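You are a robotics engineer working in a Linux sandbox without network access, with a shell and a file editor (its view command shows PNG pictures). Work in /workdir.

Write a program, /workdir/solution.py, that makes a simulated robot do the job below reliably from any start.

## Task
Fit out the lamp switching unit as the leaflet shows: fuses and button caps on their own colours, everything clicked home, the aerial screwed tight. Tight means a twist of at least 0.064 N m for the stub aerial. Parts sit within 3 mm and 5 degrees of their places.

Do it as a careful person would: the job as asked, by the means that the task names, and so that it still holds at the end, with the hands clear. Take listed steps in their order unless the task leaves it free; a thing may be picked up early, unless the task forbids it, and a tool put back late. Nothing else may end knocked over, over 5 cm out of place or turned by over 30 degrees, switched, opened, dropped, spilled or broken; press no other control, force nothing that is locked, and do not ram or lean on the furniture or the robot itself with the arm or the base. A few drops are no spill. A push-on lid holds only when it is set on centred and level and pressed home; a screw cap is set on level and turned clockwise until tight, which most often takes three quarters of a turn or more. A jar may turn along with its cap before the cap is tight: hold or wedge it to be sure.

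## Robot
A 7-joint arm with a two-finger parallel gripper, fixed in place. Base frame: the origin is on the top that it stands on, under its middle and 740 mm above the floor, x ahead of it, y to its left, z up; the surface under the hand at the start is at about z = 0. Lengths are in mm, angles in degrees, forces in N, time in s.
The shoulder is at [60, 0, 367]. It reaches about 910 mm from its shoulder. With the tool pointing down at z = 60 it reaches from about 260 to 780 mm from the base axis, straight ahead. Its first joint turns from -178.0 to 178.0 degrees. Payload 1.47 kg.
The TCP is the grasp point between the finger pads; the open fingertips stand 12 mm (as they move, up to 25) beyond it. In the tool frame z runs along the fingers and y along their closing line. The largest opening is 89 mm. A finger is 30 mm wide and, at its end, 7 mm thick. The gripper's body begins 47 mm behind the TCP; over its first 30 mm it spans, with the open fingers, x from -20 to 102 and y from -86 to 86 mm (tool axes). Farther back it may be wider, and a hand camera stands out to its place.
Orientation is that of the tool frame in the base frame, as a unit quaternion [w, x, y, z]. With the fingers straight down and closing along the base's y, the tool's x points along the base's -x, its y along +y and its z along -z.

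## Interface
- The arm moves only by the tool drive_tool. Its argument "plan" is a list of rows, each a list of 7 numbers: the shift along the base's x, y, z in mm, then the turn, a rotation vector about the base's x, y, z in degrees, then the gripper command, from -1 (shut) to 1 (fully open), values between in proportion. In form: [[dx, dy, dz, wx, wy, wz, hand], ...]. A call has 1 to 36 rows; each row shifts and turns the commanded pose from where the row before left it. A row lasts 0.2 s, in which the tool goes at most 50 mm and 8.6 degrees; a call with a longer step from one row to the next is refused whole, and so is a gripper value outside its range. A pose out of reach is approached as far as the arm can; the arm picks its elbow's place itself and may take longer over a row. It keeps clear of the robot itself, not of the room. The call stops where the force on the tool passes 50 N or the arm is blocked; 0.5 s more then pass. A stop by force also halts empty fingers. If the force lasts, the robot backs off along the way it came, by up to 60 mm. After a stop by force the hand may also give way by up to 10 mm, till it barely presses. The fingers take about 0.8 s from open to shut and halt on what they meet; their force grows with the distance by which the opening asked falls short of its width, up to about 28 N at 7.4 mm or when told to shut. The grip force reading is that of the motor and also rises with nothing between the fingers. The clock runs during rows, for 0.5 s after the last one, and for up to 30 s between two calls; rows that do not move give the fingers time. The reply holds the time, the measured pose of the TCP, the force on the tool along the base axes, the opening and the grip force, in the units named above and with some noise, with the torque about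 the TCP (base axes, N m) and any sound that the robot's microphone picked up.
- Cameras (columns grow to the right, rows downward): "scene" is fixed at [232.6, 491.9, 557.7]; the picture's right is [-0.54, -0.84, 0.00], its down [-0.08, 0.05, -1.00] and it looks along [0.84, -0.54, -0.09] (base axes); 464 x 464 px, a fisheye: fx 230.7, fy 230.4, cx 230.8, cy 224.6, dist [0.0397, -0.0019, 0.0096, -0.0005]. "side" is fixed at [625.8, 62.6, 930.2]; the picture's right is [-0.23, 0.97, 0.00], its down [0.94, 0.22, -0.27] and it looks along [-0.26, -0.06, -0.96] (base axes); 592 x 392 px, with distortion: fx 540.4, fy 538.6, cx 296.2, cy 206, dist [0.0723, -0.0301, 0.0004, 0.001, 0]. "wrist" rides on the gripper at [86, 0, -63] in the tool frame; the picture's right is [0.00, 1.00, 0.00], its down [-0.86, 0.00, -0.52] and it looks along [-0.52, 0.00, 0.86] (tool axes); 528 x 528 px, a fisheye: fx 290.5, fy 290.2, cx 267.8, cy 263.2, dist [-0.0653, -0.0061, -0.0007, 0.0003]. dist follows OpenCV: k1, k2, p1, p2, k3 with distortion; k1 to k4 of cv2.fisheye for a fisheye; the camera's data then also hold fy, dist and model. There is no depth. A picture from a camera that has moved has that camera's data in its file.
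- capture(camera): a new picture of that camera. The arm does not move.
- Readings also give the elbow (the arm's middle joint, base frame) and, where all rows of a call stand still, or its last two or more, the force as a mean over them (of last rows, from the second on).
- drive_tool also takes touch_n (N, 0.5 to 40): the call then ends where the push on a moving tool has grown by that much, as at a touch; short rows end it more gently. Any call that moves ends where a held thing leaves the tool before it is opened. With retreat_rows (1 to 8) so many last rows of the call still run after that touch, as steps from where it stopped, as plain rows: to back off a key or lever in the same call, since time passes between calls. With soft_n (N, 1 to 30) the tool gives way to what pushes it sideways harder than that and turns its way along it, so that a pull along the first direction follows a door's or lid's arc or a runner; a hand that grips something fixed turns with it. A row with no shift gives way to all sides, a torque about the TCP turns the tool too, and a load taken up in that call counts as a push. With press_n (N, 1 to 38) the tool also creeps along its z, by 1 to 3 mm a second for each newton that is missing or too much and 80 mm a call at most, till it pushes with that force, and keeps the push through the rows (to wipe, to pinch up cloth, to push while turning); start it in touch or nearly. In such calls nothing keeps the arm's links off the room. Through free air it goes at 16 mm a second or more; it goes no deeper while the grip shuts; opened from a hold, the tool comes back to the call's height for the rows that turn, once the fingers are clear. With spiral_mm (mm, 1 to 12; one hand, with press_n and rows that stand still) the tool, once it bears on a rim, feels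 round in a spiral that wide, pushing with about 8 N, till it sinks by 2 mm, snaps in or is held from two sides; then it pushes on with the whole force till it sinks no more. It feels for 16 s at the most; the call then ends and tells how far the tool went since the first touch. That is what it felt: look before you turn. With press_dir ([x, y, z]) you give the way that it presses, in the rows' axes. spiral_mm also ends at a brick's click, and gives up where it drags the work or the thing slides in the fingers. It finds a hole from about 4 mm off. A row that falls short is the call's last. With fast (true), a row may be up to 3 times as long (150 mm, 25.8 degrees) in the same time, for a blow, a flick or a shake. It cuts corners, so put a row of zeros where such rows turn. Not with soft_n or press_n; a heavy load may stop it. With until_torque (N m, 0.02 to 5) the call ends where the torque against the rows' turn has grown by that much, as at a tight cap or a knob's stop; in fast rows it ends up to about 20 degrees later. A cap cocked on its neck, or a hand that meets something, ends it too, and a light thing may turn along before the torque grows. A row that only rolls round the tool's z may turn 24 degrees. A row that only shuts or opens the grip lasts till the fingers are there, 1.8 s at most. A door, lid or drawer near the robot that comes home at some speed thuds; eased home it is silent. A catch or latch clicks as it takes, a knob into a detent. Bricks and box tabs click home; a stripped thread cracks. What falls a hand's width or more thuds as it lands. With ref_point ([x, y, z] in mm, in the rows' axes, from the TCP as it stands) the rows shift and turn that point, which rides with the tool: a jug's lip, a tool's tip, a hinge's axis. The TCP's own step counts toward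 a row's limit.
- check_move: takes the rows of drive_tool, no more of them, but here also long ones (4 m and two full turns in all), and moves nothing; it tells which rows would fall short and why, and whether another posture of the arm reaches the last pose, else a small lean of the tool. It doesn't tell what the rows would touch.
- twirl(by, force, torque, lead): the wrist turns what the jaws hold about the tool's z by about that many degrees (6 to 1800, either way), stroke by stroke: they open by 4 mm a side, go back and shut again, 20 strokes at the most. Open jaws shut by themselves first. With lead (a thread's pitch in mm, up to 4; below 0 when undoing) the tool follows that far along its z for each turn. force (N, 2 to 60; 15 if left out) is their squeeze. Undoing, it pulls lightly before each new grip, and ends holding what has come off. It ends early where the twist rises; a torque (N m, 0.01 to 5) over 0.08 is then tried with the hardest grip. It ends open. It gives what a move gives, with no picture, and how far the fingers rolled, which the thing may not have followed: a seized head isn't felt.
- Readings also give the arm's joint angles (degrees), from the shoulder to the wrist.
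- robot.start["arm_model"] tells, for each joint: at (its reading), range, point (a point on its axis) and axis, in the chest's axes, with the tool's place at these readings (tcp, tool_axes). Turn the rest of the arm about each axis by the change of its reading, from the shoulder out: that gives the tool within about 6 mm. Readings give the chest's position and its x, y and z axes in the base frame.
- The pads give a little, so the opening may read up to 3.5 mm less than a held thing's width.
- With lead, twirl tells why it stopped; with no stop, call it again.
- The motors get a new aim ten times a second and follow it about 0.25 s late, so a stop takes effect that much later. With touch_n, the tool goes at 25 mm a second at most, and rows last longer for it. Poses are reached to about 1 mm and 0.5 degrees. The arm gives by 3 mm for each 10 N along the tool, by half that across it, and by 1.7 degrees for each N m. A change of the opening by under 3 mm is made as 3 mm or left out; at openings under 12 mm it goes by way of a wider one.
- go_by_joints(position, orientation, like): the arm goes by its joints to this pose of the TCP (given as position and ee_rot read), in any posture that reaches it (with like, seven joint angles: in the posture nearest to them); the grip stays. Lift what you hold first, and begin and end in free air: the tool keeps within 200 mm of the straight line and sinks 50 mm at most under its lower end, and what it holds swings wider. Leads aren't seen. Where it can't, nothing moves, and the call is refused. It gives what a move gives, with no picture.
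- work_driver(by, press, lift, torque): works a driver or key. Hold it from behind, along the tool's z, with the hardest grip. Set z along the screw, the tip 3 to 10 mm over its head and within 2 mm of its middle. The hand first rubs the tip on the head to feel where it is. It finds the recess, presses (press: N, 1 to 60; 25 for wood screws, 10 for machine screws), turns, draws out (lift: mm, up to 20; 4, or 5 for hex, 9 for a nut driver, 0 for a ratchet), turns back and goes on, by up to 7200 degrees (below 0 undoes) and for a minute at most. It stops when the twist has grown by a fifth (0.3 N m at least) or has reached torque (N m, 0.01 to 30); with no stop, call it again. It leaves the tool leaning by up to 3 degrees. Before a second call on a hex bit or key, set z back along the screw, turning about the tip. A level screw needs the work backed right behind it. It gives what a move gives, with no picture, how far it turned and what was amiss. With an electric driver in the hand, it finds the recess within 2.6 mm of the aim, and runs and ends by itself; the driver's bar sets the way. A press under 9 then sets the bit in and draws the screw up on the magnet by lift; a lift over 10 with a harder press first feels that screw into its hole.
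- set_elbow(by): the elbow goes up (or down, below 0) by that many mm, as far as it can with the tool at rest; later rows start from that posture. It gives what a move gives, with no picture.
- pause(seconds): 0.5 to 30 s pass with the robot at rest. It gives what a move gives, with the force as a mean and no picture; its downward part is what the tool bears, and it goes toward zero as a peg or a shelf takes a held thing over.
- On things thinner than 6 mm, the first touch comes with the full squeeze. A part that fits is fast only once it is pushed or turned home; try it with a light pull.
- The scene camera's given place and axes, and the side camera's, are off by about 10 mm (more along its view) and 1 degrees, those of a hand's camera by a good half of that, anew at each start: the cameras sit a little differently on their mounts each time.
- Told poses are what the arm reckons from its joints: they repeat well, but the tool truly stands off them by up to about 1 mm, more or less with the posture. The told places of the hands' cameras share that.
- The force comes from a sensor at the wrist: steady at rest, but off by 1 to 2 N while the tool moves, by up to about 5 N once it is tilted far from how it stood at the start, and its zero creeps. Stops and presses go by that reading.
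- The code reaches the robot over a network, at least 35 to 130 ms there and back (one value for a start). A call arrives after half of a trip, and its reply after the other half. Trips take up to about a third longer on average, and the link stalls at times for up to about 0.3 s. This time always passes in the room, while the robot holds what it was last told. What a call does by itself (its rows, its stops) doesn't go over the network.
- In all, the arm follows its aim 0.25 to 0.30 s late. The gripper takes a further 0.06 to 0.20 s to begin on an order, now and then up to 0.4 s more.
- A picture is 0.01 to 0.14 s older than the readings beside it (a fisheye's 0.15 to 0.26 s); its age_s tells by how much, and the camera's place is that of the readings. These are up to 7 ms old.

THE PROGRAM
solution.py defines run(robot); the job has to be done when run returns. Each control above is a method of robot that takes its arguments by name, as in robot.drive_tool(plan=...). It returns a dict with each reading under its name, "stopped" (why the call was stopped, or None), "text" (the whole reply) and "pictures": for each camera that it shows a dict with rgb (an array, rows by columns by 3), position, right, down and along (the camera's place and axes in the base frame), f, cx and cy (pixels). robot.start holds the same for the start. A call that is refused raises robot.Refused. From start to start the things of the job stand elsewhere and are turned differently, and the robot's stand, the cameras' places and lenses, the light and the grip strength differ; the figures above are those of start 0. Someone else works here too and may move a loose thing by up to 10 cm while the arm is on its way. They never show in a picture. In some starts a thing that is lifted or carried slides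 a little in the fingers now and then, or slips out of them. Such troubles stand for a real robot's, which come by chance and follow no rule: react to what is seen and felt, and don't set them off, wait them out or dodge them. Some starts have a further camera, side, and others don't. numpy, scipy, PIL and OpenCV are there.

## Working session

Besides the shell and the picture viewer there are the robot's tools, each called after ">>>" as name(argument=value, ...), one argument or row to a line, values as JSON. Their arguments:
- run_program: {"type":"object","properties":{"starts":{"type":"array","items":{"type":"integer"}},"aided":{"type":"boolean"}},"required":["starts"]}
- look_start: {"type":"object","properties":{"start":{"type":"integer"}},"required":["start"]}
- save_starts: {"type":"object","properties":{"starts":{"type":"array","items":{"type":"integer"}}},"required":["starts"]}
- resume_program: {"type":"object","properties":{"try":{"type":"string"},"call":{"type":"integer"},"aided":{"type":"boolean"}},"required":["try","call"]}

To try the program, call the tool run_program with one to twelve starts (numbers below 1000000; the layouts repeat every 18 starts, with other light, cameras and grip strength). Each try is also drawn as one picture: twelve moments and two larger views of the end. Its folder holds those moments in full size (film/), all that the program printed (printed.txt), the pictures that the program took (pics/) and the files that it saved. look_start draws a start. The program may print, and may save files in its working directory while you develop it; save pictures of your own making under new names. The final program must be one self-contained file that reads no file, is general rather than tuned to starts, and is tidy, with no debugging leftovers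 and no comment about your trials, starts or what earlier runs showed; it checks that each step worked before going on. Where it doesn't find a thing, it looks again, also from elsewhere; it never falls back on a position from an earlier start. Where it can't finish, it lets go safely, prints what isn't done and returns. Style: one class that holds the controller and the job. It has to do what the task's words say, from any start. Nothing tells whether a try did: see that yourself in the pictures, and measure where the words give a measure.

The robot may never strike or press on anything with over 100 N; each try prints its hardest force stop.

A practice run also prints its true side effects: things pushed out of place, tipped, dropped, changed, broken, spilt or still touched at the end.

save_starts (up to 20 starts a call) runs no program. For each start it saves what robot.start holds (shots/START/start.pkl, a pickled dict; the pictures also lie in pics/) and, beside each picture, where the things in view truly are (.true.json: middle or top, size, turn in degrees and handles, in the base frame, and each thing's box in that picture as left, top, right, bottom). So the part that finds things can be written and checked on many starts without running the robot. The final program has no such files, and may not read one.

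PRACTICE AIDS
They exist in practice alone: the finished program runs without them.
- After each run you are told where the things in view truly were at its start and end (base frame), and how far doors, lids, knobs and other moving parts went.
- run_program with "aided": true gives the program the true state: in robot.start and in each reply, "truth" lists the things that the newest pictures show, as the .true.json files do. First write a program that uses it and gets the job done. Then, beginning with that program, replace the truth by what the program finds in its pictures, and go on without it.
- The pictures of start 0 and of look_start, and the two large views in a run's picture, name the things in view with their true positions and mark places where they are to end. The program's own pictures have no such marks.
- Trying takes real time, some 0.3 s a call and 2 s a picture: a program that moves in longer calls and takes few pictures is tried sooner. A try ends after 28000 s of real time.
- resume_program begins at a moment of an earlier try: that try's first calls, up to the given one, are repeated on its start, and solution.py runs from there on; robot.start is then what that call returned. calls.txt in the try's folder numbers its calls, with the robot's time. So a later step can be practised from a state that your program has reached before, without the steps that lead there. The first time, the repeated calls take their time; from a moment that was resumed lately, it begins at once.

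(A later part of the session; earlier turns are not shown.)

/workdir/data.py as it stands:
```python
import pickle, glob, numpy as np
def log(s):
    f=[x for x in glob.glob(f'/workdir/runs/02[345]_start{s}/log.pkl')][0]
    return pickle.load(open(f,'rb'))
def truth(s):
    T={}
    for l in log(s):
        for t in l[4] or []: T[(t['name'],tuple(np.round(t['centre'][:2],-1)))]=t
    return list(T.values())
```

```bash
cd /workdir && grep -v "^      pic.* unit True" runs/028_start2/printed.txt | cut -c1-240 | awk '!/blue cap|blucap|blue button|follow unit|hold-planned|stock/' | head -150
```

```text
#11 t16/21 survey 6 unit [ 350.2 -266.8 -130.4] leaflet [614.4 -48.9 -57.2]
#20 t33/41 study (('purple', 'red', 'yellow'), ('blue', 'white', 'orange')) mount [0.11, 1.55, -0.5, 0.3, -0.1, 0.62] unit [ 352.1 -266.9   -0.    -0.1   -0.  -130.4] leaflet [619.5 -55.1 -56.6]
      blurel[273.9 -98.5  10.5] up[0. 1. 0.] m0.41 s0.87 | racrac[ 650.9 -397.4    6.5] up[0. 0. 1.] m0.39 s0.34 | blurel[218.5  -4.3  10.5] up[-0.  1.  0.] m0.43 s0.70 | braaer[ 571.5 -303.8    6. ] up[-0.   1.  -0.1] m0.53 s0.87 | blurel[
#23 t42/50 FOUND purfus[ 509.1 -365.6    2.5] up[0. 1. 0.] m0.48 s0.73  [('purple fuse', [510.0, -366.0, 3.0], 26.0, 90)]
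#26 t46/54 pick pic11 purfus[ 509.3 -364.9    2.6] up[-0.  1.  0.] m0.48 s0.78 CARRY [ 513. -372.   26.] h-64 t0 gap31 q [-38.  41.  -1.  99.   1.  40.  23.]
#45 t80/84 put down purfus[ 180.  -380.     2.6] up[-0.  1. -0.] m1.00 s0.00
#49 t85/89 FOUND purfus[ 178.8 -381.     2.5] up[-0.  1.  0.] m0.42 s0.80  [('purple fuse', [180.0, -381.0, 3.0], -60.0, 90)]
#55 t95/98 pick pic14 purfus[ 179.1 -380.6    2.5] up[-0.  1.  0.] m0.42 s0.70 direct [ 160. -392.   25.] h29 t62 gap31 q [-125.   51.   24.  103.   25.   76. -147.]
      inhand sup0.60 shift [ 0.5 -0.5] False mid [ 399.8 -198.5   32.1] [('purple fuse', [400.0, -199.0, 31.0], 50.0, 0)]
#75 t129/132 insert purple fuse [ 383. -184.   49.] h139 t-28 lean [0.  0.5] short 0 q [ -37.   22.    5.  144. -156.   15.  -16.]
      push 1.2:-0.2 2.2:-0.2 2.7:0.8 3.5:2.1 4.5:3.7 5.0:4.7 5.0:5.7 5.4:8.0 6.4:8.4 6.8:9.8 6.8:10.4 7.3:11.6 8.1:13.8 8.3:14.4 9.6:13.4 9.7:17.2 9.7:17.1 9.8:19.8 side [-0.6  1.2] F [ 1.5 -4. ]
#108 t169/176 gauge pic17 purple fuse rise 4.3 fast False ['0.32*0.89', '0.85*0.91', '0.85*0.91', '0.85*0.91', '0.85*0.91', '0.22*0.75'] [('purple fuse', [399.0, -199.0, 21.0], 49.0, 6)]
#108 t169/176 PRESS purple fuse
#111 t175/182 gauge pic18 purple fuse rise 0.7 fast False ['0.96*0.83', '0.96*0.83', '0.96*0.83', '0.96*0.82', '0.29*0.27', '0.30*0.25'] [('purple fuse', [399.0, -199.0, 21.0], 49.0, 6)]
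   #124 drive_tool heard: snap
      push 0.0:1.0 0.1:3.4 0.3:5.6 0.7:7.4 0.8:10.4 0.9:13.3 1.0:15.8 1.4:15.3 3.6:13.2 4.0:14.8 4.0:14.9 4.0:16.6 4.1:18.9 4.2:20.9 4.3:23.0 4.4:25.3 side [-0.1  1.8] F [ 0.8 -4.5]
#133 t202/219 gauge pic19 purple fuse rise 0.5 fast True ['0.93*0.87', '0.93*0.87', '0.93*0.86', '0.94*0.86', '0.31*0.26', '0.34*0.25'] [('purple fuse', [399.0, -199.0, 18.0], 50.0, 1)]
#137 t207/225 FOUND redfus[ 482.8 -304.5    2.5] up[0. 1. 0.] m0.52 s0.65  [('red fuse', [484.0, -305.0, 3.0], 18.0, 90)]
#140 t211/229 pick pic21 redfus[ 484.5 -303.9    2.5] up[0. 1. 0.] m0.52 s0.78 CARRY [ 487. -311.   26.] h-71 t-0 gap31 q [-35.  33.  -1. 115.   1.  33.  34.]
#157 t243/259 put down redfus[ 180.  -380.     2.6] up[0. 1. 0.] m1.00 s0.00
#161 t248/264 FOUND redfus[ 179.  -380.2    2.5] up[-0.  1.  0.] m0.52 s0.80  [('red fuse', [179.0, -381.0, 3.0], -60.0, 90)]
#167 t258/273 pick pic24 redfus[ 178.2 -380.1    2.5] up[-0.  1. -0.] m0.52 s0.74 direct [ 159. -392.   25.] h32 t62 gap31 q [-124.   52.   24.  102.   24.   77. -147.]
      inhand sup0.69 shift [ 0.9 -0.1] False mid [ 360.9 -243.1   33.2] [('red fuse', [360.0, -243.0, 32.0], -131.0, 2)]
#184 t286/303 insert red fuse [ 378. -258.   51.] h-40 t-28 lean [-0.  -0.5] short 0 q [-40.  37.   1. 113.   0.  58.   1.]
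      push 1.2:0.1 1.1:0.3 2.0:9.1 side [-0.2  0.1] F [-3.6  1.4]
   #211 drive_tool heard: snap
      push 1.2:0.0 2.1:0.0 2.6:1.7 3.8:3.1 4.2:3.8 4.7:4.5 5.1:6.5 5.2:7.1 6.0:7.5 6.4:9.0 7.2:11.4 7.5:12.5 9.5:9.9 11.8:7.7 12.0:10.0 12.1:12.8 12.1:12.6 12.2:14.8 side [-0.8  1.3] F [-0.8 -0.9]
#224 t334/366 gauge pic27 red fuse rise 0.5 fast True ['0.96*0.54', '0.96*0.54', '0.96*0.54', '0.24*0.32', '0.35*0.26', '0.35*0.26'] [('red fuse', [361.0, -243.0, 17.0], -131.0, 2)]
#228 t340/372 FOUND yelfus[ 695.2 -336.3    2.5] up[ 0.  1. -0.] m0.61 s0.82  [('yellow fuse', [696.0, -337.0, 3.0], 80.0, 90)]
#231 t343/376 pick pic29 yelfus[ 695.  -336.5    2.5] up[0. 1. 0.] m0.61 s0.69 CARRY [ 698. -337.   28.] h-11 t12 gap31 q [-29.  58.   0.  71.   6.  40. -23.]
#249 t378/410 put down yelfus[ 180.  -380.     2.6] up[0. 1. 0.] m1.00 s0.00
#253 t384/416 FOUND yelfus[ 179.6 -379.7    2.5] up[-0.  1. -0.] m0.46 s0.79  [('yellow fuse', [180.0, -380.0, 3.0], -60.0, 90)]
#259 t393/425 pick pic32 yelfus[ 179.9 -378.6    2.5] up[-0.  1. -0.] m0.46 s0.75 direct [ 161. -390.   25.] h31 t62 gap31 q [-124.   52.   24.  102.   24.   77. -147.]
      inhand sup0.60 shift [-0.1  1.4] False mid [ 323.3 -287.1   34.2] [('yellow fuse', [323.0, -287.0, 35.0], -130.0, 1)]
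#276 t421/455 insert yellow fuse [ 340. -302.   50.] h-40 t-28 lean [-0.  -0.5] short 0 q [-46.  38.   0. 112.  -3.  58.  -3.]
   #296 drive_tool heard: snap
      push 0.9:0.3 2.2:0.1 3.1:0.2 4.0:0.2 4.7:1.4 5.0:2.8 5.9:3.8 6.4:4.9 6.8:7.2 6.9:7.8 8.0:8.1 8.4:9.4 8.9:11.7 9.2:12.5 9.6:14.4 12.8:7.7 13.4:9.7 13.6:13.5 side [-0.4  0.7] F [-0.8 -2.6]
#307 t458/520 gauge pic35 yellow fuse rise 0.6 fast True ['1.00*0.70', '1.00*0.70', '1.00*0.70', '0.35*0.37', '0.35*0.36', '0.35*0.36'] [('yellow fuse', [323.0, -287.0, 17.0], -131.0, 2)]
#566 t927/1111 FOUND whicap[293.4  17.9   6.5] up[ 0. -0.  1.] m0.63 s0.41  [('white button cap', [295.0, 18.0, 7.0], 59.0, 0)]
#569 t933/1120 pick pic85 whicap[294.9  17.9   6.5] up[ 0. -0.  1.] m0.63 s0.44 direct [295.  18.  29.] h-6 t0 gap32 q [  4.  -5.   0. 176.  -0.   9.   9.]
      inhand sup0.13 shift [-0.6  0.7] True mid [ 333.7 -219.2   32.1] [('white button cap', [333.0, -219.0, 32.0], 29.0, 0)]
white cap: it has shifted in the fingers
#595 t984/1177 put down whicap[ 260.  -460.     6.5] up[ 0. -0.  1.] m1.00 s0.00
#598 t987/1181 FOUND whicap[ 259.1 -460.3    6.5] up[ 0. -0.  1.] m0.72 s0.37  [('white button cap', [259.0, -461.0, 7.0], 5.0, 0)]
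#601 t993/1190 pick pic91 whicap[ 259.1 -461.1    6.5] up[ 0. -0.  1.] m0.72 s0.56 direct [ 259. -461.   29.] h-51 t0 gap32 q [-67.  29.   0. 122.  -0.  29. -15.]
      inhand sup0.24 shift [-0.5  1.5] True mid [ 333.4 -220.8   32.4] [('white button cap', [333.0, -221.0, 32.0], 26.0, 1)]
white cap: it has shifted in the fingers
#627 t1042/1247 put down whicap[ 260.  -460.     6.5] up[ 0. -0.  1.] m1.00 s0.00
#630 t1045/1252 FOUND whicap[ 259.2 -460.1    6.5] up[-0. -0.  1.] m0.72 s0.46  [('white button cap', [260.0, -461.0, 7.0], -4.0, 0)]
#633 t1051/1264 pick pic97 whicap[ 259.5 -460.3    6.5] up[-0. -0.  1.] m0.72 s0.44 direct [ 259. -460.   29.] h-68 t0 gap32 q [-64.  29.  -3. 121.   3.  30.  -1.]
      inhand sup0.21 shift [0.8 0.8] True mid [ 333.2 -219.2   32.4] [('white button cap', [334.0, -220.0, 33.0], 28.0, 1)]
white cap: it has shifted in the fingers
#656 t1098/1333 put down whicap[ 260.  -460.     6.5] up[-0. -0.  1.] m1.00 s0.00
#659 t1101/1339 FOUND whicap[ 258.4 -460.5    6.5] up[-0.  0.  1.] m0.71 s0.51  [('white button cap', [259.0, -461.0, 7.0], 4.0, 0)]
#662 t1107/1348 pick pic103 whicap[ 258.5 -460.6    6.5] up[0. 0. 1.] m0.71 s0.47 direct [ 259. -461.   29.] h-64 t0 gap32 q [-64.  29.  -3. 121.   3.  30.  -2.]
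      inhand sup0.24 shift [1.1 0.5] True mid [ 333.6 -220.    31.7] [('white button cap', [334.0, -221.0, 32.0], 37.0, 0)]
white cap: it has shifted in the fingers
#688 t1154/1409 put down whicap[ 260.  -460.     6.5] up[ 0. -0.  1.] m1.00 s0.00
#691 t1157/1414 FOUND whicap[ 259.5 -460.4    6.5] up[0. 0. 1.] m0.71 s0.45  [('white button cap', [260.0, -461.0, 7.0], 8.0, 0)]
#694 t1163/1424 pick pic109 whicap[ 260.5 -460.7    6.5] up[0. 0. 1.] m0.71 s0.61 direct [ 261. -461.   29.] h-56 t0 gap32 q [-66.  29.  -1. 121.   1.  30. -11.]
      inhand sup0.16 shift [-0.6  1. ] True mid [ 333.7 -220.    32.2] [('white button cap', [334.0, -220.0, 32.0], 29.0, 0)]
white cap: it has shifted in the fingers
#720 t1211/1490 put down whicap[ 260.  -460.     6.5] up[-0. -0.  1.] m1.00 s0.00
#723 t1214/1493 FOUND whicap[ 259.5 -459.8    6.5] up[ 0. -0.  1.] m0.71 s0.46  [('white button cap', [260.0, -460.0, 7.0], 4.0, 0)]
#726 t1220/1504 pick pic115 whicap[ 259.5 -459.8    6.5] up[0. 0. 1.] m0.71 s0.45 direct [ 260. -460.   29.] h-64 t0 gap32 q [-64.  29.  -2. 121.   2.  30.  -6.]
      inhand sup0.15 shift [-0.6  0.8] True mid [ 333.6 -220.    32.6] [('white button cap', [334.0, -221.0, 33.0], 38.0, 0)]
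white cap: it has shifted in the fingers
#752 t1267/1567 put down whicap[ 260.  -460.     6.5] up[-0. -0.  1.] m1.00 s0.00
#755 t1270/1572 FOUND whicap[ 259.2 -460.5    6.5] up[ 0. -0.  1.] m0.71 s0.49  [('white button cap', [260.0, -461.0, 7.0], 9.0, 0)]
#758 t1276/1583 pick pic121 whicap[ 259.2 -460.7    6.5] up[ 0. -0.  1.] m0.71 s0.45 direct [ 259. -461.   29.] h-51 t0 gap32 q [-67.  29.   0. 121.  -0.  30. -15.]
      inhand sup0.29 shift [1.1 0.4] True mid [ 334.3 -220.5   31.6] [('white button cap', [335.0, -221.0, 32.0], 29.0, 0)]
white cap: it has shifted in the fingers
#784 t1325/1646 put down whicap[ 260.  -460.     6.5] up[-0.  0.  1.] m1.00 s0.00
#787 t1328/1650 FOUND whicap[ 259.3 -460.4    6.5] up[-0. -0.  1.] m0.72 s0.47  [('white button cap', [260.0, -461.0, 7.0], 0.0, 0)]
#790 t1334/1658 pick pic127 whicap[ 259.4 -460.6    6.5] up[-0. -0.  1.] m0.72 s0.40 direct [ 259. -461.   29.] h-51 t0 gap32 q [-67.  29.   0. 121.  -0.  29. -15.]
      inhand sup0.30 shift [0.9 0.3] False mid [ 333.8 -219.5   32.3] [('white button cap', [335.0, -220.0, 32.0], 20.0, 0)]
#806 t1358/1684 insert white cap [ 333. -219.   48.] h-30 t-0 lean [ 0. -0.] short 0 q [-38.  19.  -0. 152.   1.   9.  -9.]
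   #821 drive_tool heard: snap
      push 0.9:0.1 0.9:0.2 2.4:0.0 3.6:0.2 4.3:0.1 5.6:0.0 6.3:0.4 6.4:3.0 6.5:6.0 6.6:8.8 7.8:9.1 7.9:11.3 8.0:13.1 side [-0.1 -0.3] F [-0.  -3.2]
#831 t1388/1731 gauge pic130 white cap rise 2.0 fast True ['0.66*0.87', '0.62*0.87', '0.61*0.87', '0.61*0.87'] [('white button cap', [334.0, -219.0, 21.0], 23.0, 0)]
#834 t1392/1736 FOUND oracap[342.8 -19.3   6.5] up[-0. -0.  1.] m0.56 s0.60  [('orange button cap', [343.0, -19.0, 7.0], -120.0, 0)]
#837 t1399/1746 pick pic132 oracap[342.7 -19.3   6.5] up[-0. -0.  1.] m0.56 s0.47 direct [343. -19.  29.] h-9 t0 gap32 q [ -4.   2.  -0. 166.   0.  12.   5.]
      inhand sup0.35 shift [ 0.5 -0.6] False mid [ 295.7 -263.6   32. ] [('orange button cap', [296.0, -264.0, 32.0], -146.0, 0)]
#853 t1423/1772 insert orange cap [ 295. -263.   48.] h-35 t0 lean [-0.  0.] short 0 q [-47.  19.  -1. 152.  -0.   9. -12.]
   #868 drive_tool heard: snap
      push 0.9:0.0 1.9:-0.1 3.1:0.0 4.2:0.3 5.2:0.2 6.1:0.4 6.2:2.8 6.3:5.8 6.4:8.7 6.4:8.7 7.3:8.6 7.3:11.8 7.3:13.5 side [-0.4 -0.1] F [-0.7 -2.7]
#878 t1453/1825 gauge pic135 orange cap rise 2.2 fast True ['0.57*0.68', '0.62*0.68', '0.64*0.67', '0.66*0.67'] [('orange button cap', [296.0, -264.0, 21.0], -146.0, 0)]
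#881 t1458/1832 FOUND blurel[353.3  97.2  10.5] up[ 0.  1. -0.] m0.59 s0.85  [('relay', [354.0, 97.0, 11.0], -40.0, 90)]
#885 t1465/1840 pick pic137 blurel[353.1  96.7  10.5] up[ 0.  1. -0.] m0.59 s0.81 direct [338.  78.  29.] h50 t53 gap40 q [  72.  -55. -112.  164.  116.    3.  145.]
   #898 REFUSED go_by_joints it found no way there; nothing moved
   #899 REFUSED go_by_joints it found no way there; nothing moved
      inhand sup0.63 shift [ 0.5 -1.1] False mid [ 429.8 -226.    38.2] [('relay', [429.0, -225.0, 37.0], -131.0, 0)]
#905 t1496/1875 insert blue relay [ 444. -238.   56.] h-41 t-37 lean [-0.  -0.6] short 0 q [-33.  50.  -1.  90.   5.  77.   4.]
      push 1.0:0.9 1.4:1.5 2.0:3.8 2.0:4.0 2.5:6.7 3.0:7.3 side [0.  0.3] F [ 0.4 -1.4]
      push 0.2:2.1 1.0:3.6 1.0:3.7 1.4:6.5 1.6:7.5 side [-0.5  0.9] F [-0.2  0.8]
   #953 drive_tool heard: snap
      push 0.1:1.7 1.6:2.6 1.9:3.5 2.4:5.8 2.4:6.1 3.6:6.4 4.0:7.9 4.2:10.0 4.4:10.8 7.6:6.0 7.8:8.9 8.0:11.5 8.0:13.4 side [0.2 0.2] F [ 0.  -1.3]
#967 t1571/2002 gauge pic140 blue relay rise 1.5 fast True ['0.90*0.33', '0.90*0.33', '0.90*0.33', '0.31*0.28', '0.29*0.27'] [('relay', [430.0, -226.0, 25.0], -131.0, 0)]
#970 t1576/2007 FOUND blurel[218.1  -4.8  10.5] up[0. 1. 0.] m0.32 s0.82  [('relay', [219.0, -4.0, 11.0], 35.0, 90)]
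   #972 POSTURE [-33.1  -1.4  14.4 149.    3.8  57.6 -82.1] [-12.6, -1.2, -6.5, 148.8, 3.3, 57.7, -81.9]
#974 t1583/2015 pick pic142 blurel[218.5  -4.9  10.5] up[0. 1. 0.] m0.32 s0.84 direct [231. -23.  29.] h125 t53 gap40 q [ -60.   26.   24.  142.    8.   64. -165.]
      inhand sup0.45 shift [ 0.1 -0.1] False mid [ 391.5 -270.3   37.9] [('relay', [391.0, -269.0, 37.0], -131.0, 0)]
#991 t1611/2044 insert blue relay [ 406. -282.   55.] h-41 t-37 lean [ 0.  -0.6] short 0 q [-40.  49.   0.  91.   0.  76.   1.]
      push 0.7:0.8 0.9:2.1 2.0:3.3 2.4:4.8 2.8:7.5 side [-0.4  0.9] F [-0.3  1. ]
      push 0.1:3.1 0.2:5.9 0.1:8.9 side [0.2 0.3] F [-0. -2.]
      push 0.1:-0.2 0.8:1.9 1.5:3.7 1.7:5.3 2.2:7.2 side [-0.   0.4] F [ 0.3 -0.7]
      push 1.0:-0.3 1.1:2.0 2.0:3.2 2.5:4.0 2.8:6.6 2.9:7.5 side [-1.3  0.7] F [-0.8 -0.7]
      push 1.5:0.3 1.2:2.2 1.9:3.4 2.2:4.5 3.1:6.9 3.5:9.5 side [1.3 1.1] F [ 1.1 -1.1]
      push 0.9:2.1 1.1:3.3 1.2:6.0 1.2:7.9 side [-0.2  0.4] F [-0.1 -0.1]
      push 1.1:1.6 1.5:2.7 2.0:3.0 2.4:4.7 2.9:7.3 side [-0.1 -1.1] F [-0.  -2.4]
blue relay: it does not go into its socket
      inhand sup0.46 shift [0.3 0.3] False mid [ 391.7 -270.6   38.5] [('relay', [391.0, -270.0, 38.0], -131.0, 1)]
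#1096 t1739/2244 insert blue relay [ 405. -282.   55.] h-41 t-37 lean [-0.  -0.6] short 0 q [-39.  49.  -1.  91.   2.  77.   0.]
blue relay: the hand was held up on its way
      inhand sup0.35 shift [ 0.2 -0. ] False mid [ 391.6 -270.1   38.7] [('relay', [391.0, -269.0, 38.0], -131.0, 1)]
#1104 t1749/2261 insert blue relay [ 406. -283.   55.] h-41 t-37 lean [-0.  -0.6] short 0 q [-40.  49.   1.  91.   0.  77.   1.]
      push 0.5:-0.7 1.0:0.5 1.4:0.6 2.0:2.1 2.5:5.1 2.7:6.0 3.1:8.0 side [-0.2  0.7] F [ 0.2 -1.6]
      push 0.5:1.1 0.7:2.0 1.6:3.0 2.3:5.0 2.4:5.5 3.0:8.1 side [0.3 1.2] F [0.4 0.6]
      push 0.9:1.4 1.4:3.3 2.0:2.9 2.7:4.6 2.8:6.0 3.2:7.9 side [-0.1 -0.7] F [-0.2 -2.5]
      push 0.0:0.0 1.0:1.1 1.3:2.4 1.9:3.4 2.3:5.0 2.8:6.7 3.3:9.2 side [-1.5  1.2] F [-1.  -1.3]
      push 1.1:0.9 1.6:2.2 2.4:3.6 2.7:4.4 3.1:6.7 3.2:7.6 side [ 0.2 -0.1] F [ 0.3 -0.7]
      push 0.1:-0.1 0.5:3.1 0.6:5.4 0.5:7.4 side [0.  0.6] F [ 0.1 -0.1]
      push 1.1:0.0 1.5:2.1 1.5:3.1 1.6:6.4 1.5:8.3 side [ 0.2 -0.2] F [ 0.2 -0.6]
blue relay: it does not go into its socket
#1227 t1909/2489 put down blurel[ 260.  -460.    17.5] up[ 0. -0.  1.] m1.00 s0.00
#1230 t1912/2494 FOUND blurel[ 259.2 -458.5   17.5] up[-0. -0.  1.] m0.34 s0.88  [('relay', [260.0, -459.0, 18.0], -151.0, 0)]
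#1233 t1917/2500 pick pic154 blurel[ 259.2 -458.6   17.5] up[-0. -0.  1.] m0.34 s0.83 direct [ 259. -459.   47.] h-61 t-0 gap40 q [-65.  27.  -2. 122.   2.  31.  -7.]
      inhand sup0.54 shift [ 1.3 -0.2] False mid [ 391.4 -270.3   38.2] [('relay', [392.0, -271.0, 38.0], -131.0, 0)]
#1249 t1940/2521 insert blue relay [ 392. -270.   62.] h-41 t-0 lean [ 0. -0.] short 0 q [-39.  24.   0. 137.   1.  19.   1.]
      push 1.0:0.3 1.8:1.4 2.4:2.9 3.0:4.3 3.2:5.6 3.5:7.6 side [-0.5  0.2] F [-0.2 -2. ]
      push 1.2:0.3 1.7:1.8 2.4:3.2 2.8:4.2 3.3:6.5 3.4:7.2 side [-0.7  1.6] F [-1.1 -0.3]
      push 1.5:0.4 1.6:3.0 1.6:5.5 1.6:8.0 side [-0.2 -0.1] F [-0.1 -2.8]
      push 1.2:0.2 1.7:1.4 1.7:3.0 2.8:4.1 3.1:5.3 3.7:7.5 side [-2.  0.] F [-2.3 -1.7]
      push 1.1:0.2 1.4:1.9 2.2:2.5 3.0:3.9 3.1:5.6 3.6:7.2 side [0.7 0.4] F [ 0.6 -2.1]
      push 0.9:-0.5 1.2:2.1 1.3:5.3 1.3:7.8 side [0.  0.4] F [-0.4 -2.1]
      push 0.8:0.5 0.8:2.9 0.8:5.5 0.8:7.9 side [0.1 0.1] F [ 0.1 -2.9]
blue relay: it does not go into its socket
      inhand sup0.52 shift [ 1.2 -0.7] False mid [ 390.8 -269.1   38.7] [('relay', [391.0, -270.0, 39.0], -131.0, 0)]
#1352 t2064/2702 insert blue relay [ 392. -270.   61.] h-41 t-0 lean [-0. -0.] short 0 q [-39.  24.   0. 137.  -1.  19.   2.]
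      push 0.0:-0.1 0.9:1.8 1.5:3.4 1.7:4.0 2.1:6.7 2.1:6.8 2.4:8.7 side [0.1 0.2] F [-0.6 -2. ]
      push 1.2:-0.1 1.6:1.4 2.2:2.6 2.6:3.9 2.8:4.9 3.1:6.6 3.5:9.2 side [-0.7  1.4] F [-0.1 -0.2]
      push -0.1:0.0 0.3:2.3 0.2:5.7 0.2:7.2 side [-0.   0.5] F [-0.  -1.3]
      push 0.7:1.5 1.3:2.5 2.3:4.1 2.5:5.5 2.7:7.6 side [-0.9  0.7] F [-0.7 -1.9]
      push 0.4:0.4 1.2:1.8 1.8:3.2 2.7:4.6 2.9:5.8 3.1:7.8 side [0.1 0.1] F [ 0.2 -2.6]
      push 0.1:2.4 0.1:5.0 0.1:6.6 0.1:6.6 0.1:11.5 side [-0.1  0.2] F [ 0.1 -3.1]
      push 0.4:3.1 0.4:3.1 0.4:5.7 0.4:8.2 side [ 0.7 -0.2] F [-0.1 -2.7]
blue relay: it does not go into its socket
      inhand sup0.60 shift [ 1.1 -0.4] False mid [ 391.7 -268.4   38.2] [('relay', [392.0, -269.0, 38.0], -131.0, 0)]
#1474 t2211/2919 insert blue relay [ 393. -269.   61.] h-41 t-0 lean [-0. -0.] short 0 q [-38.  24.  -1. 137.   1.  19.   1.]
      push 0.7:1.1 1.2:1.8 1.7:3.1 2.4:4.7 2.5:6.0 2.9:7.8 side [0.4 0.5] F [ 0.6 -2.4]
```

```bash
cd /workdir && grep -v "^      pic.* unit True" runs/028_start2/printed.txt | cut -c1-240 | awk '!/blue cap|blucap|blue button|follow unit|hold-planned|stock/' | sed -n '151,260p' | grep -v "^      push .\{0,75\} side" ; sed -n '895,945p' runs/028_start0/calls.txt | cut -c1-250
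```

```text
blue relay: it does not go into its socket
#1584 t2352/3137 put down blurel[ 260.  -460.    17.5] up[0. 0. 1.] m1.00 s0.00
#1587 t2356/3141 FOUND blurel[ 259.4 -459.4   17.5] up[-0. -0.  1.] m0.35 s0.86  [('relay', [260.0, -460.0, 18.0], -150.0, 0)]
#1590 t2361/3148 pick pic166 blurel[ 259.9 -459.6   17.5] up[-0. -0.  1.] m0.35 s0.81 direct [ 260. -460.   47.] h-60 t-0 gap40 q [-65.  27.  -2. 121.   2.  32.  -8.]
      inhand sup0.52 shift [ 1.1 -0.1] False mid [ 392.7 -269.5   38.5] [('relay', [393.0, -270.0, 39.0], -131.0, 1)]
#1606 t2384/3171 insert blue relay [ 393. -269.   61.] h-40 t-0 lean [ 0. -0.] short 0 q [-38.  24.  -1. 136.   0.  20.   2.]
blue relay: it does not go into its socket
      inhand sup0.44 shift [1.1 0.6] False mid [ 392.9 -269.5   37.8] [('relay', [393.0, -270.0, 38.0], -131.0, 1)]
#1717 t2518/3391 insert blue relay [ 394. -270.   61.] h-41 t-0 lean [-0. -0.] short 0 q [-39.  24.   0. 137.  -0.  19.   2.]
blue relay: it does not go into its socket
      inhand sup0.42 shift [1. 1.] False mid [ 392.8 -269.5   37. ] [('relay', [393.0, -270.0, 37.0], -131.0, 1)]
#1836 t2662/3623 insert blue relay [ 394. -270.   61.] h-41 t-0 lean [ 0. -0.] short 0 q [-38.  25.  -1. 136.   1.  20.   2.]
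   #1917 drive_tool heard: snap
      push 1.1:0.0 1.1:-0.1 1.4:2.3 1.9:3.2 2.2:3.9 2.8:6.6 3.1:8.9 3.1:9.3 3.9:10.2 4.3:11.8 4.8:13.6 5.2:15.9 8.2:10.2 8.3:11.3 8.4:14.8 side [0.9 1.3] F [ 1.6 -4. ]
#1930 t2777/3811 gauge pic175 blue relay rise -0.3 fast True ['0.97*0.43', '0.97*0.43', '0.97*0.43', '0.97*0.43', '0.17*0.34'] [('relay', [394.0, -270.0, 26.0], -131.0, 0)]
#1933 t2781/3816 FOUND blurel[273.  -98.5  10.5] up[-0.  1.  0.] m0.46 s0.90  [('relay', [274.0, -98.0, 11.0], -170.0, 90)]
#1938 t2792/3827 pick pic177 blurel[273.3 -98.3  10.5] up[-0.  1.  0.] m0.46 s0.79 direct [269. -76.  28.] h-80 t56 gap40 q [ 92.  25. -50. 166. -45.  40. 166.]
      pic179 unit False sup0.56 agree0.18 [0. 0. 0.] 0.00
blue relay: the unit is not where it was
      pic182 unit False sup0.55 agree0.18 [-0. -0.  0.] 0.00
blue relay: the unit is not where it was
      pic185 unit False sup0.57 agree0.20 [-0. -0. -0.] 0.00
blue relay: the unit is not where it was
#1979 t2863/3932 put down blurel[ 260.  -460.    17.5] up[-0.  0.  1.] m1.00 s0.00
#1984 t2870/3941 FOUND blurel[ 259.7 -460.    17.5] up[-0. -0.  1.] m0.35 s0.90  [('relay', [260.0, -460.0, 18.0], -150.0, 0)]
#1987 t2876/3948 pick pic190 blurel[ 259.4 -458.5   17.5] up[-0. -0.  1.] m0.35 s0.88 direct [ 259. -458.   47.] h-60 t-0 gap40 q [-64.  27.  -2. 121.   2.  32.  -7.]
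      inhand sup0.61 shift [ 0.9 -0.7] False mid [ 355.  -313.3   38.9] [('relay', [356.0, -314.0, 39.0], -131.0, 0)]
#2003 t2898/3972 insert blue relay [ 355. -313.   62.] h-41 t0 lean [0. 0.] short 0 q [-47.  24.   0. 136.  -1.  20.  -6.]
   #2021 drive_tool heard: snap
      push 1.2:1.3 1.7:1.5 2.1:2.5 2.9:4.3 3.2:5.4 3.5:7.5 3.6:8.2 4.0:9.9 4.7:10.8 5.0:12.3 5.5:14.0 5.9:15.5 6.0:16.1 9.0:11.0 9.1:13.8 side [ 0.8 -0.8] F [-0.1 -2.8]
#2033 t2934/4035 gauge pic193 blue relay rise -0.4 fast True ['0.98*0.43', '0.98*0.43', '0.98*0.43', '0.98*0.43', '0.14*0.32'] [('relay', [356.0, -314.0, 26.0], -132.0, 0)]
#2036 t2939/4040 search sweep pic194 [ 488. -657.  196.] h-53 t20
   #2038 POSTURE [-15.6 -10.6  -0.7  93.4   6.1  30.2  -4.2] [-100.1, -29.3, 57.5, 89.4, 59.5, 46.0, -33.3]
   #2039 POSTURE [ 25.5 -42.8  -0.  151.9   9.  -11.3  -3. ] [30.9, -41.1, 5.5, 146.1, 58.8, -12.4, -47.3]
#2041 t2950/4051 search sweep pic195 [468. 158. 251.] h19 t50
#2045 t2955/4058 search sweep pic196 [634. -47. 360.] h-4 t50
#2047 t2959/4062 FOUND redrad[ 515.5 -481.6    6. ] up[0. 0. 1.] m0.49 s0.94  [('radio board', [516.0, -482.0, 6.0], -84.0, 0)]
#2051 t2965/4069 pick pic198 redrad[ 515.1 -481.7    6. ] up[0. 0. 1.] m0.49 s0.80 direct [ 515. -482.   27.] h-83 t0 gap52 q [-46.  55.  -1.  73.   1.  51.  36.]
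      inhand sup0.80 shift [ 0.7 -0.2] False mid [ 277.3 -316.8   24.7] [('radio board', [276.0, -318.0, 25.0], -131.0, 0)]
#2067 t2989/4093 insert red radio [ 277. -317.   40.] h-131 t-0 lean [-0. -0.] short 0 q [-53.  24.  -2. 145.   6.  11.  70.]
   #2122 drive_tool heard: snap
      push 0.0:-0.1 0.9:0.1 1.4:2.3 1.4:5.1 1.8:6.9 5.1:1.6 5.1:3.3 5.2:6.0 5.2:8.6 5.3:11.2 5.3:12.8 5.4:15.6 5.4:18.3 6.5:19.2 side [0.3 1.3] F [-1.8 -3.8]
#2130 t3065/4200 gauge pic201 red radio rise 0.1 fast True ['0.88*0.81', '0.87*0.81', '0.87*0.81', '0.88*0.81'] [('radio board', [277.0, -318.0, 14.0], -131.0, 0)]
#2133 t3070/4206 FOUND braaer[ 571.4 -303.3    6. ] up[ 0.   1.  -0.1] m0.47 s0.91  [('stub aerial', [572.0, -304.0, 6.0], 152.0, 94)]
#2136 t3074/4211 pick pic203 braaer[ 571.6 -303.6    6. ] up[ 0.   1.  -0.1] m0.47 s0.92 CARRY [ 580. -308.   28.] h-28 t12 gap25 q [-31.  38.   0. 109.   2.  21.  -4.]
#2155 t3114/4255 put down braaer[ 260. -460.    7.] up[0. 1. 0.] m1.00 s0.00
#2158 t3117/4260 FOUND braaer[ 259.3 -460.5    6. ] up[ 0.   1.  -0.1] m0.44 s0.77  [('stub aerial', [260.0, -461.0, 6.0], 169.0, 94)]
#2164 t3128/4271 pick pic206 braaer[ 260.1 -460.8    6. ] up[ 0.   1.  -0.1] m0.44 s0.77 direct [ 258. -457.   28.] h-59 t57 gap25 q [-126.   71.   47.  152.   -4.  -70.  -60.]
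      inhand sup0.67 shift [-0.  -0.2] False mid [ 328.7 -361.2   54. ] [('stub aerial', [329.0, -361.0, 53.0], -63.0, 0)]
#2181 t3158/4303 insert brass aerial [ 342. -383.   52.] h-56 t-37 lean [-0.2 -0.6] short 3.1 q [-53.  54.  -2.  82.   2.  81.   1.]
#2200 t3181/4338 gauge pic209 brass aerial rise 3.9 fast False ['0.58*0.70', '0.60*0.70', '0.60*0.75', '0.64*0.75', '0.52*0.72'] [('stub aerial', [329.0, -363.0, 44.0], -64.0, 0)]
#2205 t3187/4344 gauge pic210 brass aerial rise 5.3 fast False ['0.78*0.55', '0.78*0.55', '0.76*0.55', '0.76*0.55', '0.73*0.54'] [('stub aerial', [329.0, -363.0, 44.0], -64.0, 0)]
   #2210 twirl fingers rolled: 1110.0 | strokes: 7
   #2211 twirl fingers rolled: 309.0 | strokes: 4 | stopped: the twist at the wrist rose to the torque asked for
   #2212 twirl fingers rolled: 1.0 | strokes: 2 | stopped: the twist at the wrist rose to the torque asked for
#2215 t3312/4495 gauge pic211 brass aerial rise 1.8 fast True ['0.68*0.65', '0.71*0.65', '0.71*0.65', '0.71*0.64', '0.43*0.61'] [('stub aerial', [329.0, -363.0, 41.0], -76.0, 0)]
#2479 t3809/5140 END [('f', 0.5), ('f', 0.5), ('f', 0.6), ('c', None), ('c', 2.0), ('c', 2.2), ('r', 1.5), ('r', -0.3), ('r', -0.4), ('r', 0.1), ('a', 1.8)]
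895 1431.1 s drive_tool
896 1432.3 s drive_tool
897 1433.6 s drive_tool
898 1434.8 s drive_tool
899 1436.0 s drive_tool
900 1437.2 s drive_tool
901 1438.5 s drive_tool
902 1439.7 s drive_tool
903 1440.9 s drive_tool
904 1442.1 s drive_tool
905 1443.3 s drive_tool
906 1444.6 s drive_tool
907 1445.8 s drive_tool
908 1447.0 s drive_tool
909 1448.2 s drive_tool
910 1449.5 s drive_tool
911 1450.7 s drive_tool
912 1451.9 s drive_tool
913 1453.1 s drive_tool
914 1454.4 s drive_tool
915 1455.6 s drive_tool
916 1456.8 s drive_tool
917 1458.0 s drive_tool
918 1459.2 s drive_tool
919 1460.5 s drive_tool
920 1461.7 s drive_tool
921 1462.9 s drive_tool
922 1464.1 s drive_tool
923 1465.3 s drive_tool
924 1466.6 s drive_tool
925 1467.8 s drive_tool
926 1469.0 s drive_tool
927 1470.2 s drive_tool
928 1471.5 s drive_tool
929 1472.7 s drive_tool
930 1473.9 s drive_tool
931 1475.1 s drive_tool
932 1476.3 s drive_tool
933 1477.5 s drive_tool
934 1478.8 s drive_tool
935 1480.0 s drive_tool
936 1481.2 s drive_tool
937 1482.5 s drive_tool
938 1483.7 s drive_tool
939 1484.9 s drive_tool
940 1486.1 s drive_tool
941 1487.3 s drive_tool
942 1488.8 s drive_tool
943 1490.5 s drive_tool
944 1490.5 s capture
945 1492.7 s drive_tool
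```

View /workdir/runs/028_start0/film.png

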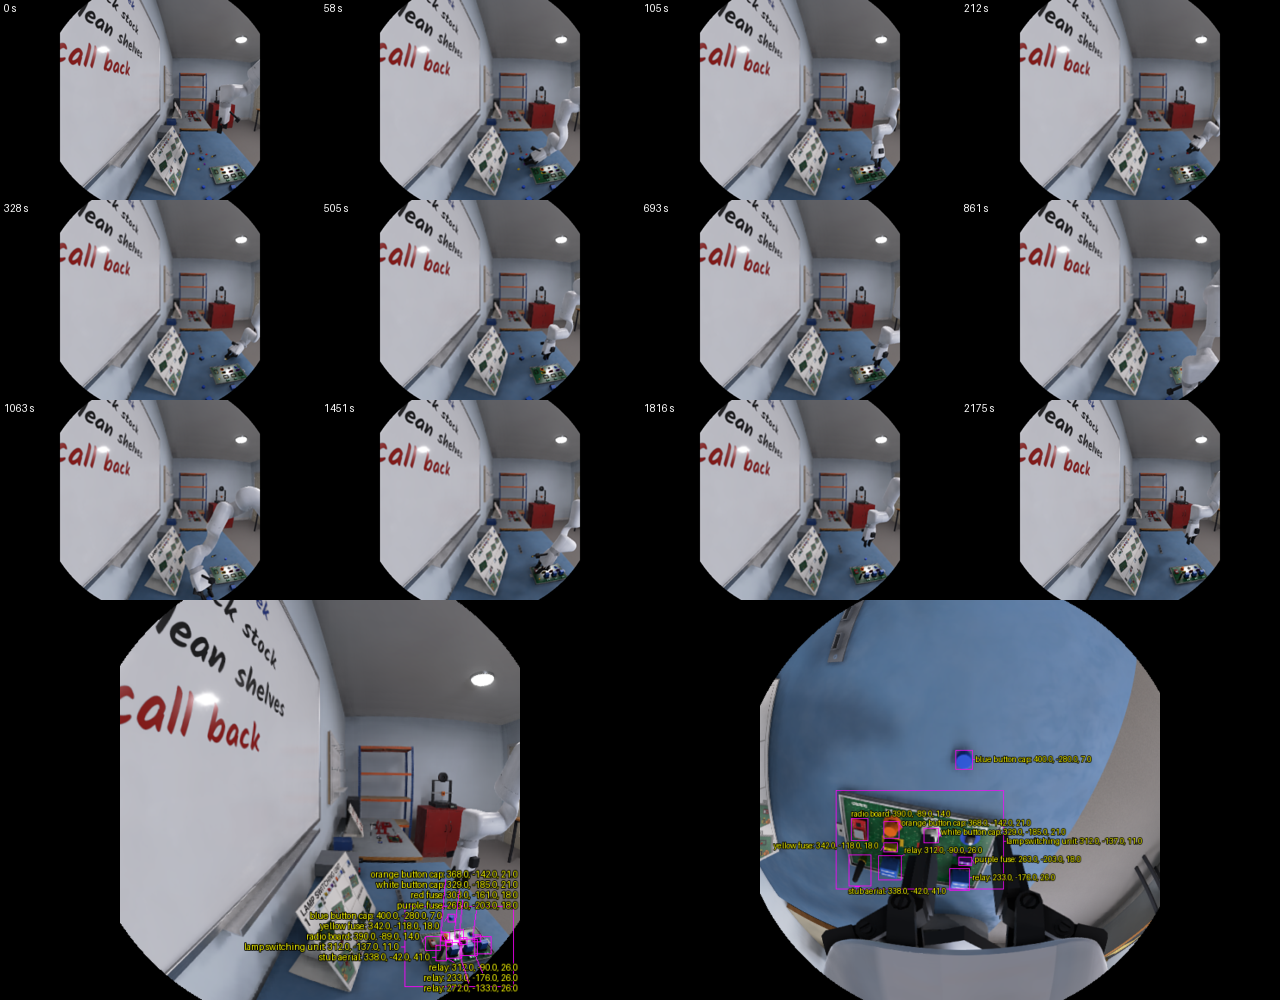

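```bash
cd /workdir && cat lib.py | head -60; ls runs/028_start0/*.pkl | sed 's/.*state_//' | sort -n | tr '\n' ' '; echo; ls runs/028_start2/*.pkl | sed 's/.*state_//' | sort -n | tr '\n' ' '; cat build.sh; cat src/a_geom.py
```

```text
import glob,sys
from data import *
from tools import sheet
import os
for f in os.environ.get('PARTS','a_geom b_models c_edges d_find e_grips f_job').split(): exec(compile(open(f'/workdir/src/{f}.py').read(),f,'exec'))
np.set_printoptions(precision=2,suppress=True,linewidth=170)
def six(F): return np.r_[F[:3,3],Rotation.from_matrix(F[:3,:3]).as_rotvec(degrees=True)]
def dots(view,lines,k=3,box=None):
    im=cv2.resize(view.rgb.clip(0,255).astype(np.uint8),None,fx=k,fy=k,interpolation=cv2.INTER_CUBIC)
    for l in lines:
        if l is None: continue
        for p in l.pixels: cv2.circle(im,tuple(np.round(((p+.5)*k-.5)*8).astype(int)),7,(0,255,255),-1,cv2.LINE_AA,3)
    if box: x,y,w,h=[int(v*k) for v in box]; im=im[max(0,y):y+h,max(0,x):x+w]
    return im
def true_part(t):
    n=t['name'].split(); R=spin(Z,t.get('yaw',0))
    if n[-1]=='fuse': kind,col,R='fuse',n[0],R@spin(X,t['tilt'])
    elif n[-1]=='cap': kind,col='cap',n[0]; R=R@spin(X,t['tilt'])
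    elif n[0]=='relay': kind,col,R='relay','blue',R@spin(X,t['tilt'])
    elif n[0]=='radio': kind,col='radio','red'; R=R@spin(X,t['tilt'])
    elif n[-1]=='aerial': kind,col,R='aerial','brass',R@spin(Z,90)@spin(X,t['tilt'])
    else: return None
    form=part_shape(kind,col); mid=(form.corners.min(0)+form.corners.max(0))/2
    F=pose(R,t['centre']-R@mid)
    if t['centre'][2]<12 and not(kind=='fuse' and t['centre'][2]>4): F[2,3]-=carry(F,form.corners)[:,2].min()
    return Record(kind=kind,colour=col,form=form,frame=F,name=t['name'])
import json
from PIL import Image
def shots(run):
    "views of a logged run; index = pic number (1-based)"
    S=pickle.load(open(f'/workdir/runs/{run}/shots.pkl','rb')); files=sorted(glob.glob(f'/workdir/runs/{run}/pics/*_wrist.png'))
    files=files[len(files)-len(S):]
    for s,f in zip(S,files): s['file']=f
    return [None]+S
def view_of(S,i,mount=None):
    s=S[i]; last=S[-1]; pic=json.load(open(s['file'][:-3]+'json')); pic['rgb']=np.array(Image.open(s['file']).convert('RGB'))
    v=make_view(pic,s['tool'],s['gap'],last['mount'] if mount is None else mount); read_colours(v,last['balance']); forget(v,[Record(form=LEAFLET,frame=last['leaflet'])]); return v
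def crop(v,place,half,k,lines=()):
    c=project(v,place); return dots(v,lines,k,(c[0]-half,c[1]-half,2*half,2*half))
runs/028_start0/shots.pkl 19.pkl 35.pkl 90.pkl 107.pkl 115.pkl 133.pkl 168.pkl 185.pkl 193.pkl 212.pkl 244.pkl 260.pkl 269.pkl 276.pkl 293.pkl 301.pkl 308.pkl 322.pkl 330.pkl 337.pkl 355.pkl 363.pkl 370.pkl 388.pkl 396.pkl 403.pkl 421.pkl 429.pkl 436.pkl 453.pkl 461.pkl 468.pkl 483.pkl 491.pkl 498.pkl 522.pkl 550.pkl 568.pkl 577.pkl 584.pkl 603.pkl 632.pkl 650.pkl 711.pkl 730.pkl 761.pkl 778.pkl 786.pkl 805.pkl 839.pkl 857.pkl 890.pkl 962.pkl 981.pkl 1004.pkl 1019.pkl 1033.pkl 1041.pkl 1048.pkl 1066.pkl 1074.pkl 1081.pkl 1097.pkl 1105.pkl 1112.pkl 1130.pkl 1138.pkl 1145.pkl 1163.pkl 1171.pkl 1178.pkl 1193.pkl 1201.pkl 1208.pkl 1226.pkl 1234.pkl 1241.pkl 1259.pkl 1267.pkl 
runs/028_start2/shots.pkl 20.pkl 37.pkl 45.pkl 66.pkl 108.pkl 133.pkl 149.pkl 157.pkl 178.pkl 224.pkl 241.pkl 249.pkl 270.pkl 307.pkl 324.pkl 332.pkl 339.pkl 356.pkl 364.pkl 371.pkl 388.pkl 396.pkl 403.pkl 420.pkl 428.pkl 435.pkl 452.pkl 460.pkl 467.pkl 484.pkl 492.pkl 499.pkl 516.pkl 524.pkl 531.pkl 548.pkl 556.pkl 563.pkl 580.pkl 588.pkl 595.pkl 612.pkl 620.pkl 627.pkl 641.pkl 649.pkl 656.pkl 673.pkl 681.pkl 688.pkl 705.pkl 713.pkl 720.pkl 737.pkl 745.pkl 752.pkl 769.pkl 777.pkl 784.pkl 801.pkl 831.pkl 848.pkl 878.pkl 896.pkl 967.pkl 985.pkl 1092.pkl 1100.pkl 1220.pkl 1227.pkl 1244.pkl 1348.pkl 1470.pkl 1577.pkl 1584.pkl 1601.pkl 1713.pkl 1832.pkl 1930.pkl 1947.pkl 1958.pkl 1965.pkl 1972.pkl 1979.pkl 1998.pkl 2033.pkl 2062.pkl 2130.pkl 2147.pkl 2155.pkl 2173.pkl 2200.pkl 2215.pkl 2233.pkl 2241.pkl 2248.pkl 2266.pkl 2274.pkl 2281.pkl 2299.pkl 2307.pkl 2314.pkl 2331.pkl 2339.pkl 2346.pkl 2364.pkl 2372.pkl 2379.pkl 2397.pkl 2405.pkl 2412.pkl 2430.pkl 2438.pkl 2445.pkl 2463.pkl 2471.pkl #!/bin/sh
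# build.sh [tail]  -> solution.py
cd /workdir
cat src/a_geom.py src/b_models.py src/c_edges.py src/d_find.py src/e_grips.py src/f_job.py > final.py
cat final.py $1 > solution.py
python -m py_compile solution.py
"""Fit out the lamp switching unit: fuses, button caps, relays, radio board, aerial.

All lengths are in mm, angles in degrees and poses are 4 x 4 matrices. Things are modelled as
sets of convex solids, which serve both to find them in the wrist camera's pictures and to keep
the arm clear of them.
"""
import itertools
from contextlib import suppress
from functools import lru_cache
from types import SimpleNamespace as Record

import cv2
import numpy as np
from scipy.spatial.transform import Rotation

X, Y, Z = np.eye(3)

# Per material: its usual colour; the ends of the stretch of chroma (red less green, blue less
# the two) that it covers from washed out to full; the scatter across it; its range of log light.
LOOKS = dict(
    table=((80, 107, 141), (-0.066, 0.12), (-0.088, 0.158), 0.014, (-1.4, 0.5)),
    green=((35, 90, 55), (-0.07, 0), (-0.38, -0.025), 0.025, (-1.8, 0.4)),
    black=((24, 24, 28), (0, 0), (-0.025, 0.085), 0.028, (-4, -0.75)),
    socket=((24, 24, 28), (0, 0), (-0.025, 0.085), 0.35, (-4, -0.7)),
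    finger=((28, 29, 33), (0, 0), (-0.025, 0.085), 0.028, (-4, -0.75)),
    blue=((35, 75, 185), (-0.075, 0.23), (-0.15, 0.52), 0.028, (-1.8, 0.6)),
    white=((205, 205, 210), (0, 0), (-0.022, 0.055), 0.018, (-0.15, 1.5)),
    orange=((200, 95, 40), (0.12, -0.115), (0.39, -0.39), 0.028, (-1.6, 0.6)),
    purple=((115, 55, 165), (0.045, 0.095), (0.2, 0.34), 0.025, (-1.8, 0.7)),
    red=((180, 35, 42), (0.11, -0.045), (0.68, -0.31), 0.025, (-1.8, 0.7)),
    yellow=((205, 180, 45), (0.02, -0.12), (0.078, -0.46), 0.02, (-1.2, 0.9)),
    brass=((160, 125, 45), (0.03, -0.1), (0.135, -0.43), 0.028, (-1.8, 0.7)),
    grey=((150, 150, 156), (0, 0), (-0.025, 0.055), 0.018, (-0.9, 1.5)),
    metal=((140, 140, 146), (0, 0), (-0.02, 0.05), 0.025, (-0.5, 1.5)),
    rack=((85, 85, 92), (0, 0), (-0.025, 0.06), 0.018, (-2.5, 0.6)))
MATERIALS = list(LOOKS) + ['other']
PALETTE = np.array([look[0] for look in LOOKS.values()] + [(0, 0, 0)], float)
TABLE, FINGER, OTHER = map(MATERIALS.index, ('table', 'finger', 'other'))


# ---------------------------------------------------------------- poses

def spin(axis, degrees=1.0):
    return Rotation.from_rotvec(np.multiply(axis, degrees), degrees=True).as_matrix()


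def turn_between(start, end):
    """Rotation vector, in the outer axes, that takes one pose's orientation to another's."""
    return Rotation.from_matrix(end[:3, :3] @ start[:3, :3].T).as_rotvec(degrees=True)


def pose(axes=np.eye(3), place=(0, 0, 0)):
    result = np.eye(4)
    result[:3, :3], result[:3, 3] = axes, place
    return result


def shifted(frame, shift):
    return pose(frame[:3, :3], frame[:3, 3] + shift)


def inverse(frame):
    return pose(frame[:3, :3].T, -frame[:3, :3].T @ frame[:3, 3])


def carry(frame, points):
    return np.asarray(points, float) @ np.swapaxes(frame[..., :3, :3], -1, -2) + (
        frame[:3, 3] if frame.ndim == 2 else frame[..., None, :3, 3])


def twist(six):
    return pose(spin(six[3:]), six[:3])


def length(vectors):
    return np.linalg.norm(vectors, axis=-1)


def unit_length(vectors):
    return vectors / (length(vectors)[..., None] + 1e-12)


def bearing(vector):
    return np.degrees(np.arctan2(vector[1], vector[0]))


def toward(heading):
    return spin(Z, heading) @ X


def facing(heading, tilt):
    """Tool axes with the camera's side toward heading, raised by tilt from pointing down."""
    return spin(Z, heading) @ spin(Y, -tilt) @ np.diag([1.0, -1.0, -1.0])


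# ---------------------------------------------------------------- convex solids

def prism(material, outline, low, high, at=(0, 0), taper=1.0):
    outline = np.asarray(outline, float)
    rings = [np.c_[outline * scale + at, np.full(len(outline), z)]
             for scale, z in ((1.0, low), (taper, high))]
    return material, np.vstack(rings)


def block(material, width, depth, low, high, at=(0, 0)):
    outline = np.array([[1, -1], [1, 1], [-1, 1], [-1, -1]]) * [width / 2, depth / 2]
    return prism(material, outline, low, high, at)


def span(material, xs, ys, zs):
    return block(material, np.ptp(xs), np.ptp(ys), min(zs), max(zs), (np.mean(xs), np.mean(ys)))


def drum(material, diameter, low, high, at=(0, 0), taper=1.0, sides=24):
    angles = np.arange(sides) * 2 * np.pi / sides
    return prism(material, np.c_[np.cos(angles), np.sin(angles)] * diameter / 2, low, high, at,
                 taper)


def moved(solid, frame):
    return solid[0], carry(frame, solid[1])


def shape(solids, step=2.0):
    """Face planes, edges and evenly spread surface samples of a set of convex solids."""
    normals, centres, firsts, edges, samples = [], [], [], [], []
    for index, (_, corners) in enumerate(solids):
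        n, first = len(corners) // 2, len(normals)
        firsts.append(first)
        faces = [corners[:n][::-1], corners[n:]]
        for i in range(n):
            j = (i + 1) % n
            faces.append(corners[[i, j, n + j, n + i]])
            edges += [(corners[i], corners[j], first, first + 2 + i, index),
                      (corners[n + i], corners[n + j], first + 1, first + 2 + i, index),
                      (corners[j], corners[n + j], first + 2 + i, first + 2 + j, index)]
        for face in faces:
            middle = face.mean(0)
            here, there = face - middle, np.roll(face, -1, 0) - middle
            areas = length(np.cross(here, there)) / 2
            normals.append(unit_length(np.cross(here, there).sum(0)))
            centres.append(middle)
            count = max(1, round(areas.sum() / step ** 2))
            order = np.arange(count) + 0.5
            sector = order / count * len(face)
            k, part = sector.astype(int), (sector % 1)[:, None]
            reach = np.sqrt((order * 0.618034 + 0.19) % 1)[:, None] * (count > 1)
            points = middle + reach * (here[k] * (1 - part) + there[k] * part)
            samples += [(p, normals[-1], areas.sum() / count, index) for p in points]
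    form = Record(solids=solids, materials=np.array([MATERIALS.index(s[0]) for s in solids]),
                  normals=np.array(normals), centres=np.array(centres), firsts=firsts,
                  levels=np.sum(np.multiply(normals, centres), 1),
                  faces=[slice(a, b) for a, b in zip(firsts, firsts[1:] + [None])],
                  corners=np.vstack([s[1] for s in solids]),
                  edges=[np.array(column) for column in zip(*edges)])
    samples = [np.array(column) for column in zip(*samples)]
    bare = distance(form, samples[0] + 0.02 * samples[1]) > 0
    form.points, form.outward, form.areas, form.owner = (column[bare] for column in samples)
    return form


def distance(form, points):
    """Distance of points from a shape; below zero inside, and a little short off its edges."""
    heights = points @ form.normals.T - form.levels
    return np.maximum.reduceat(heights, form.firsts, axis=-1).min(-1)


def outline_points(solids, step):
    """Points along all edges of the solids, and a coarser scatter over their faces."""
    form = shape(solids, 1.5 * step)
    along = [np.linspace(a, b, int(length(b - a) / step) + 2) for a, b in zip(*form.edges[:2])]
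    return np.unique(np.round(np.vstack(along + [form.points]), 1), axis=0)


def cast(scene, origin, rays):
    """Range and material of the first solid that each ray meets among the scene's things."""
    ranges = np.full(len(rays), np.inf)
    materials = np.full(len(rays), TABLE)
    for thing in scene:
        form, eye = thing.form, carry(inverse(thing.frame), origin)
        local = rays @ thing.frame[:3, :3]
        gaps = form.levels - form.normals @ eye
        for (material, corners), faces in zip(form.solids, form.faces):
            sights = unit_length(corners - eye)
            ahead = unit_length(sights.sum(0))
            cone = (sights @ ahead).min()
            near = np.flatnonzero(local @ ahead >= (cone if cone > 0 else -1))
            slopes = form.normals[faces] @ local[near].T
            crossings = gaps[faces, None] / np.where(slopes == 0, 1e-12, slopes)
            enter = np.where(slopes < 0, crossings, 0).max(0)
            leave = np.where(slopes >= 0, crossings, ranges[near]).min(0)
            hit = (enter > 0) & (enter < np.minimum(leave, ranges[near]))
            ranges[near[hit]], materials[near[hit]] = enter[hit], MATERIALS.index(material)
    return ranges, materials
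```

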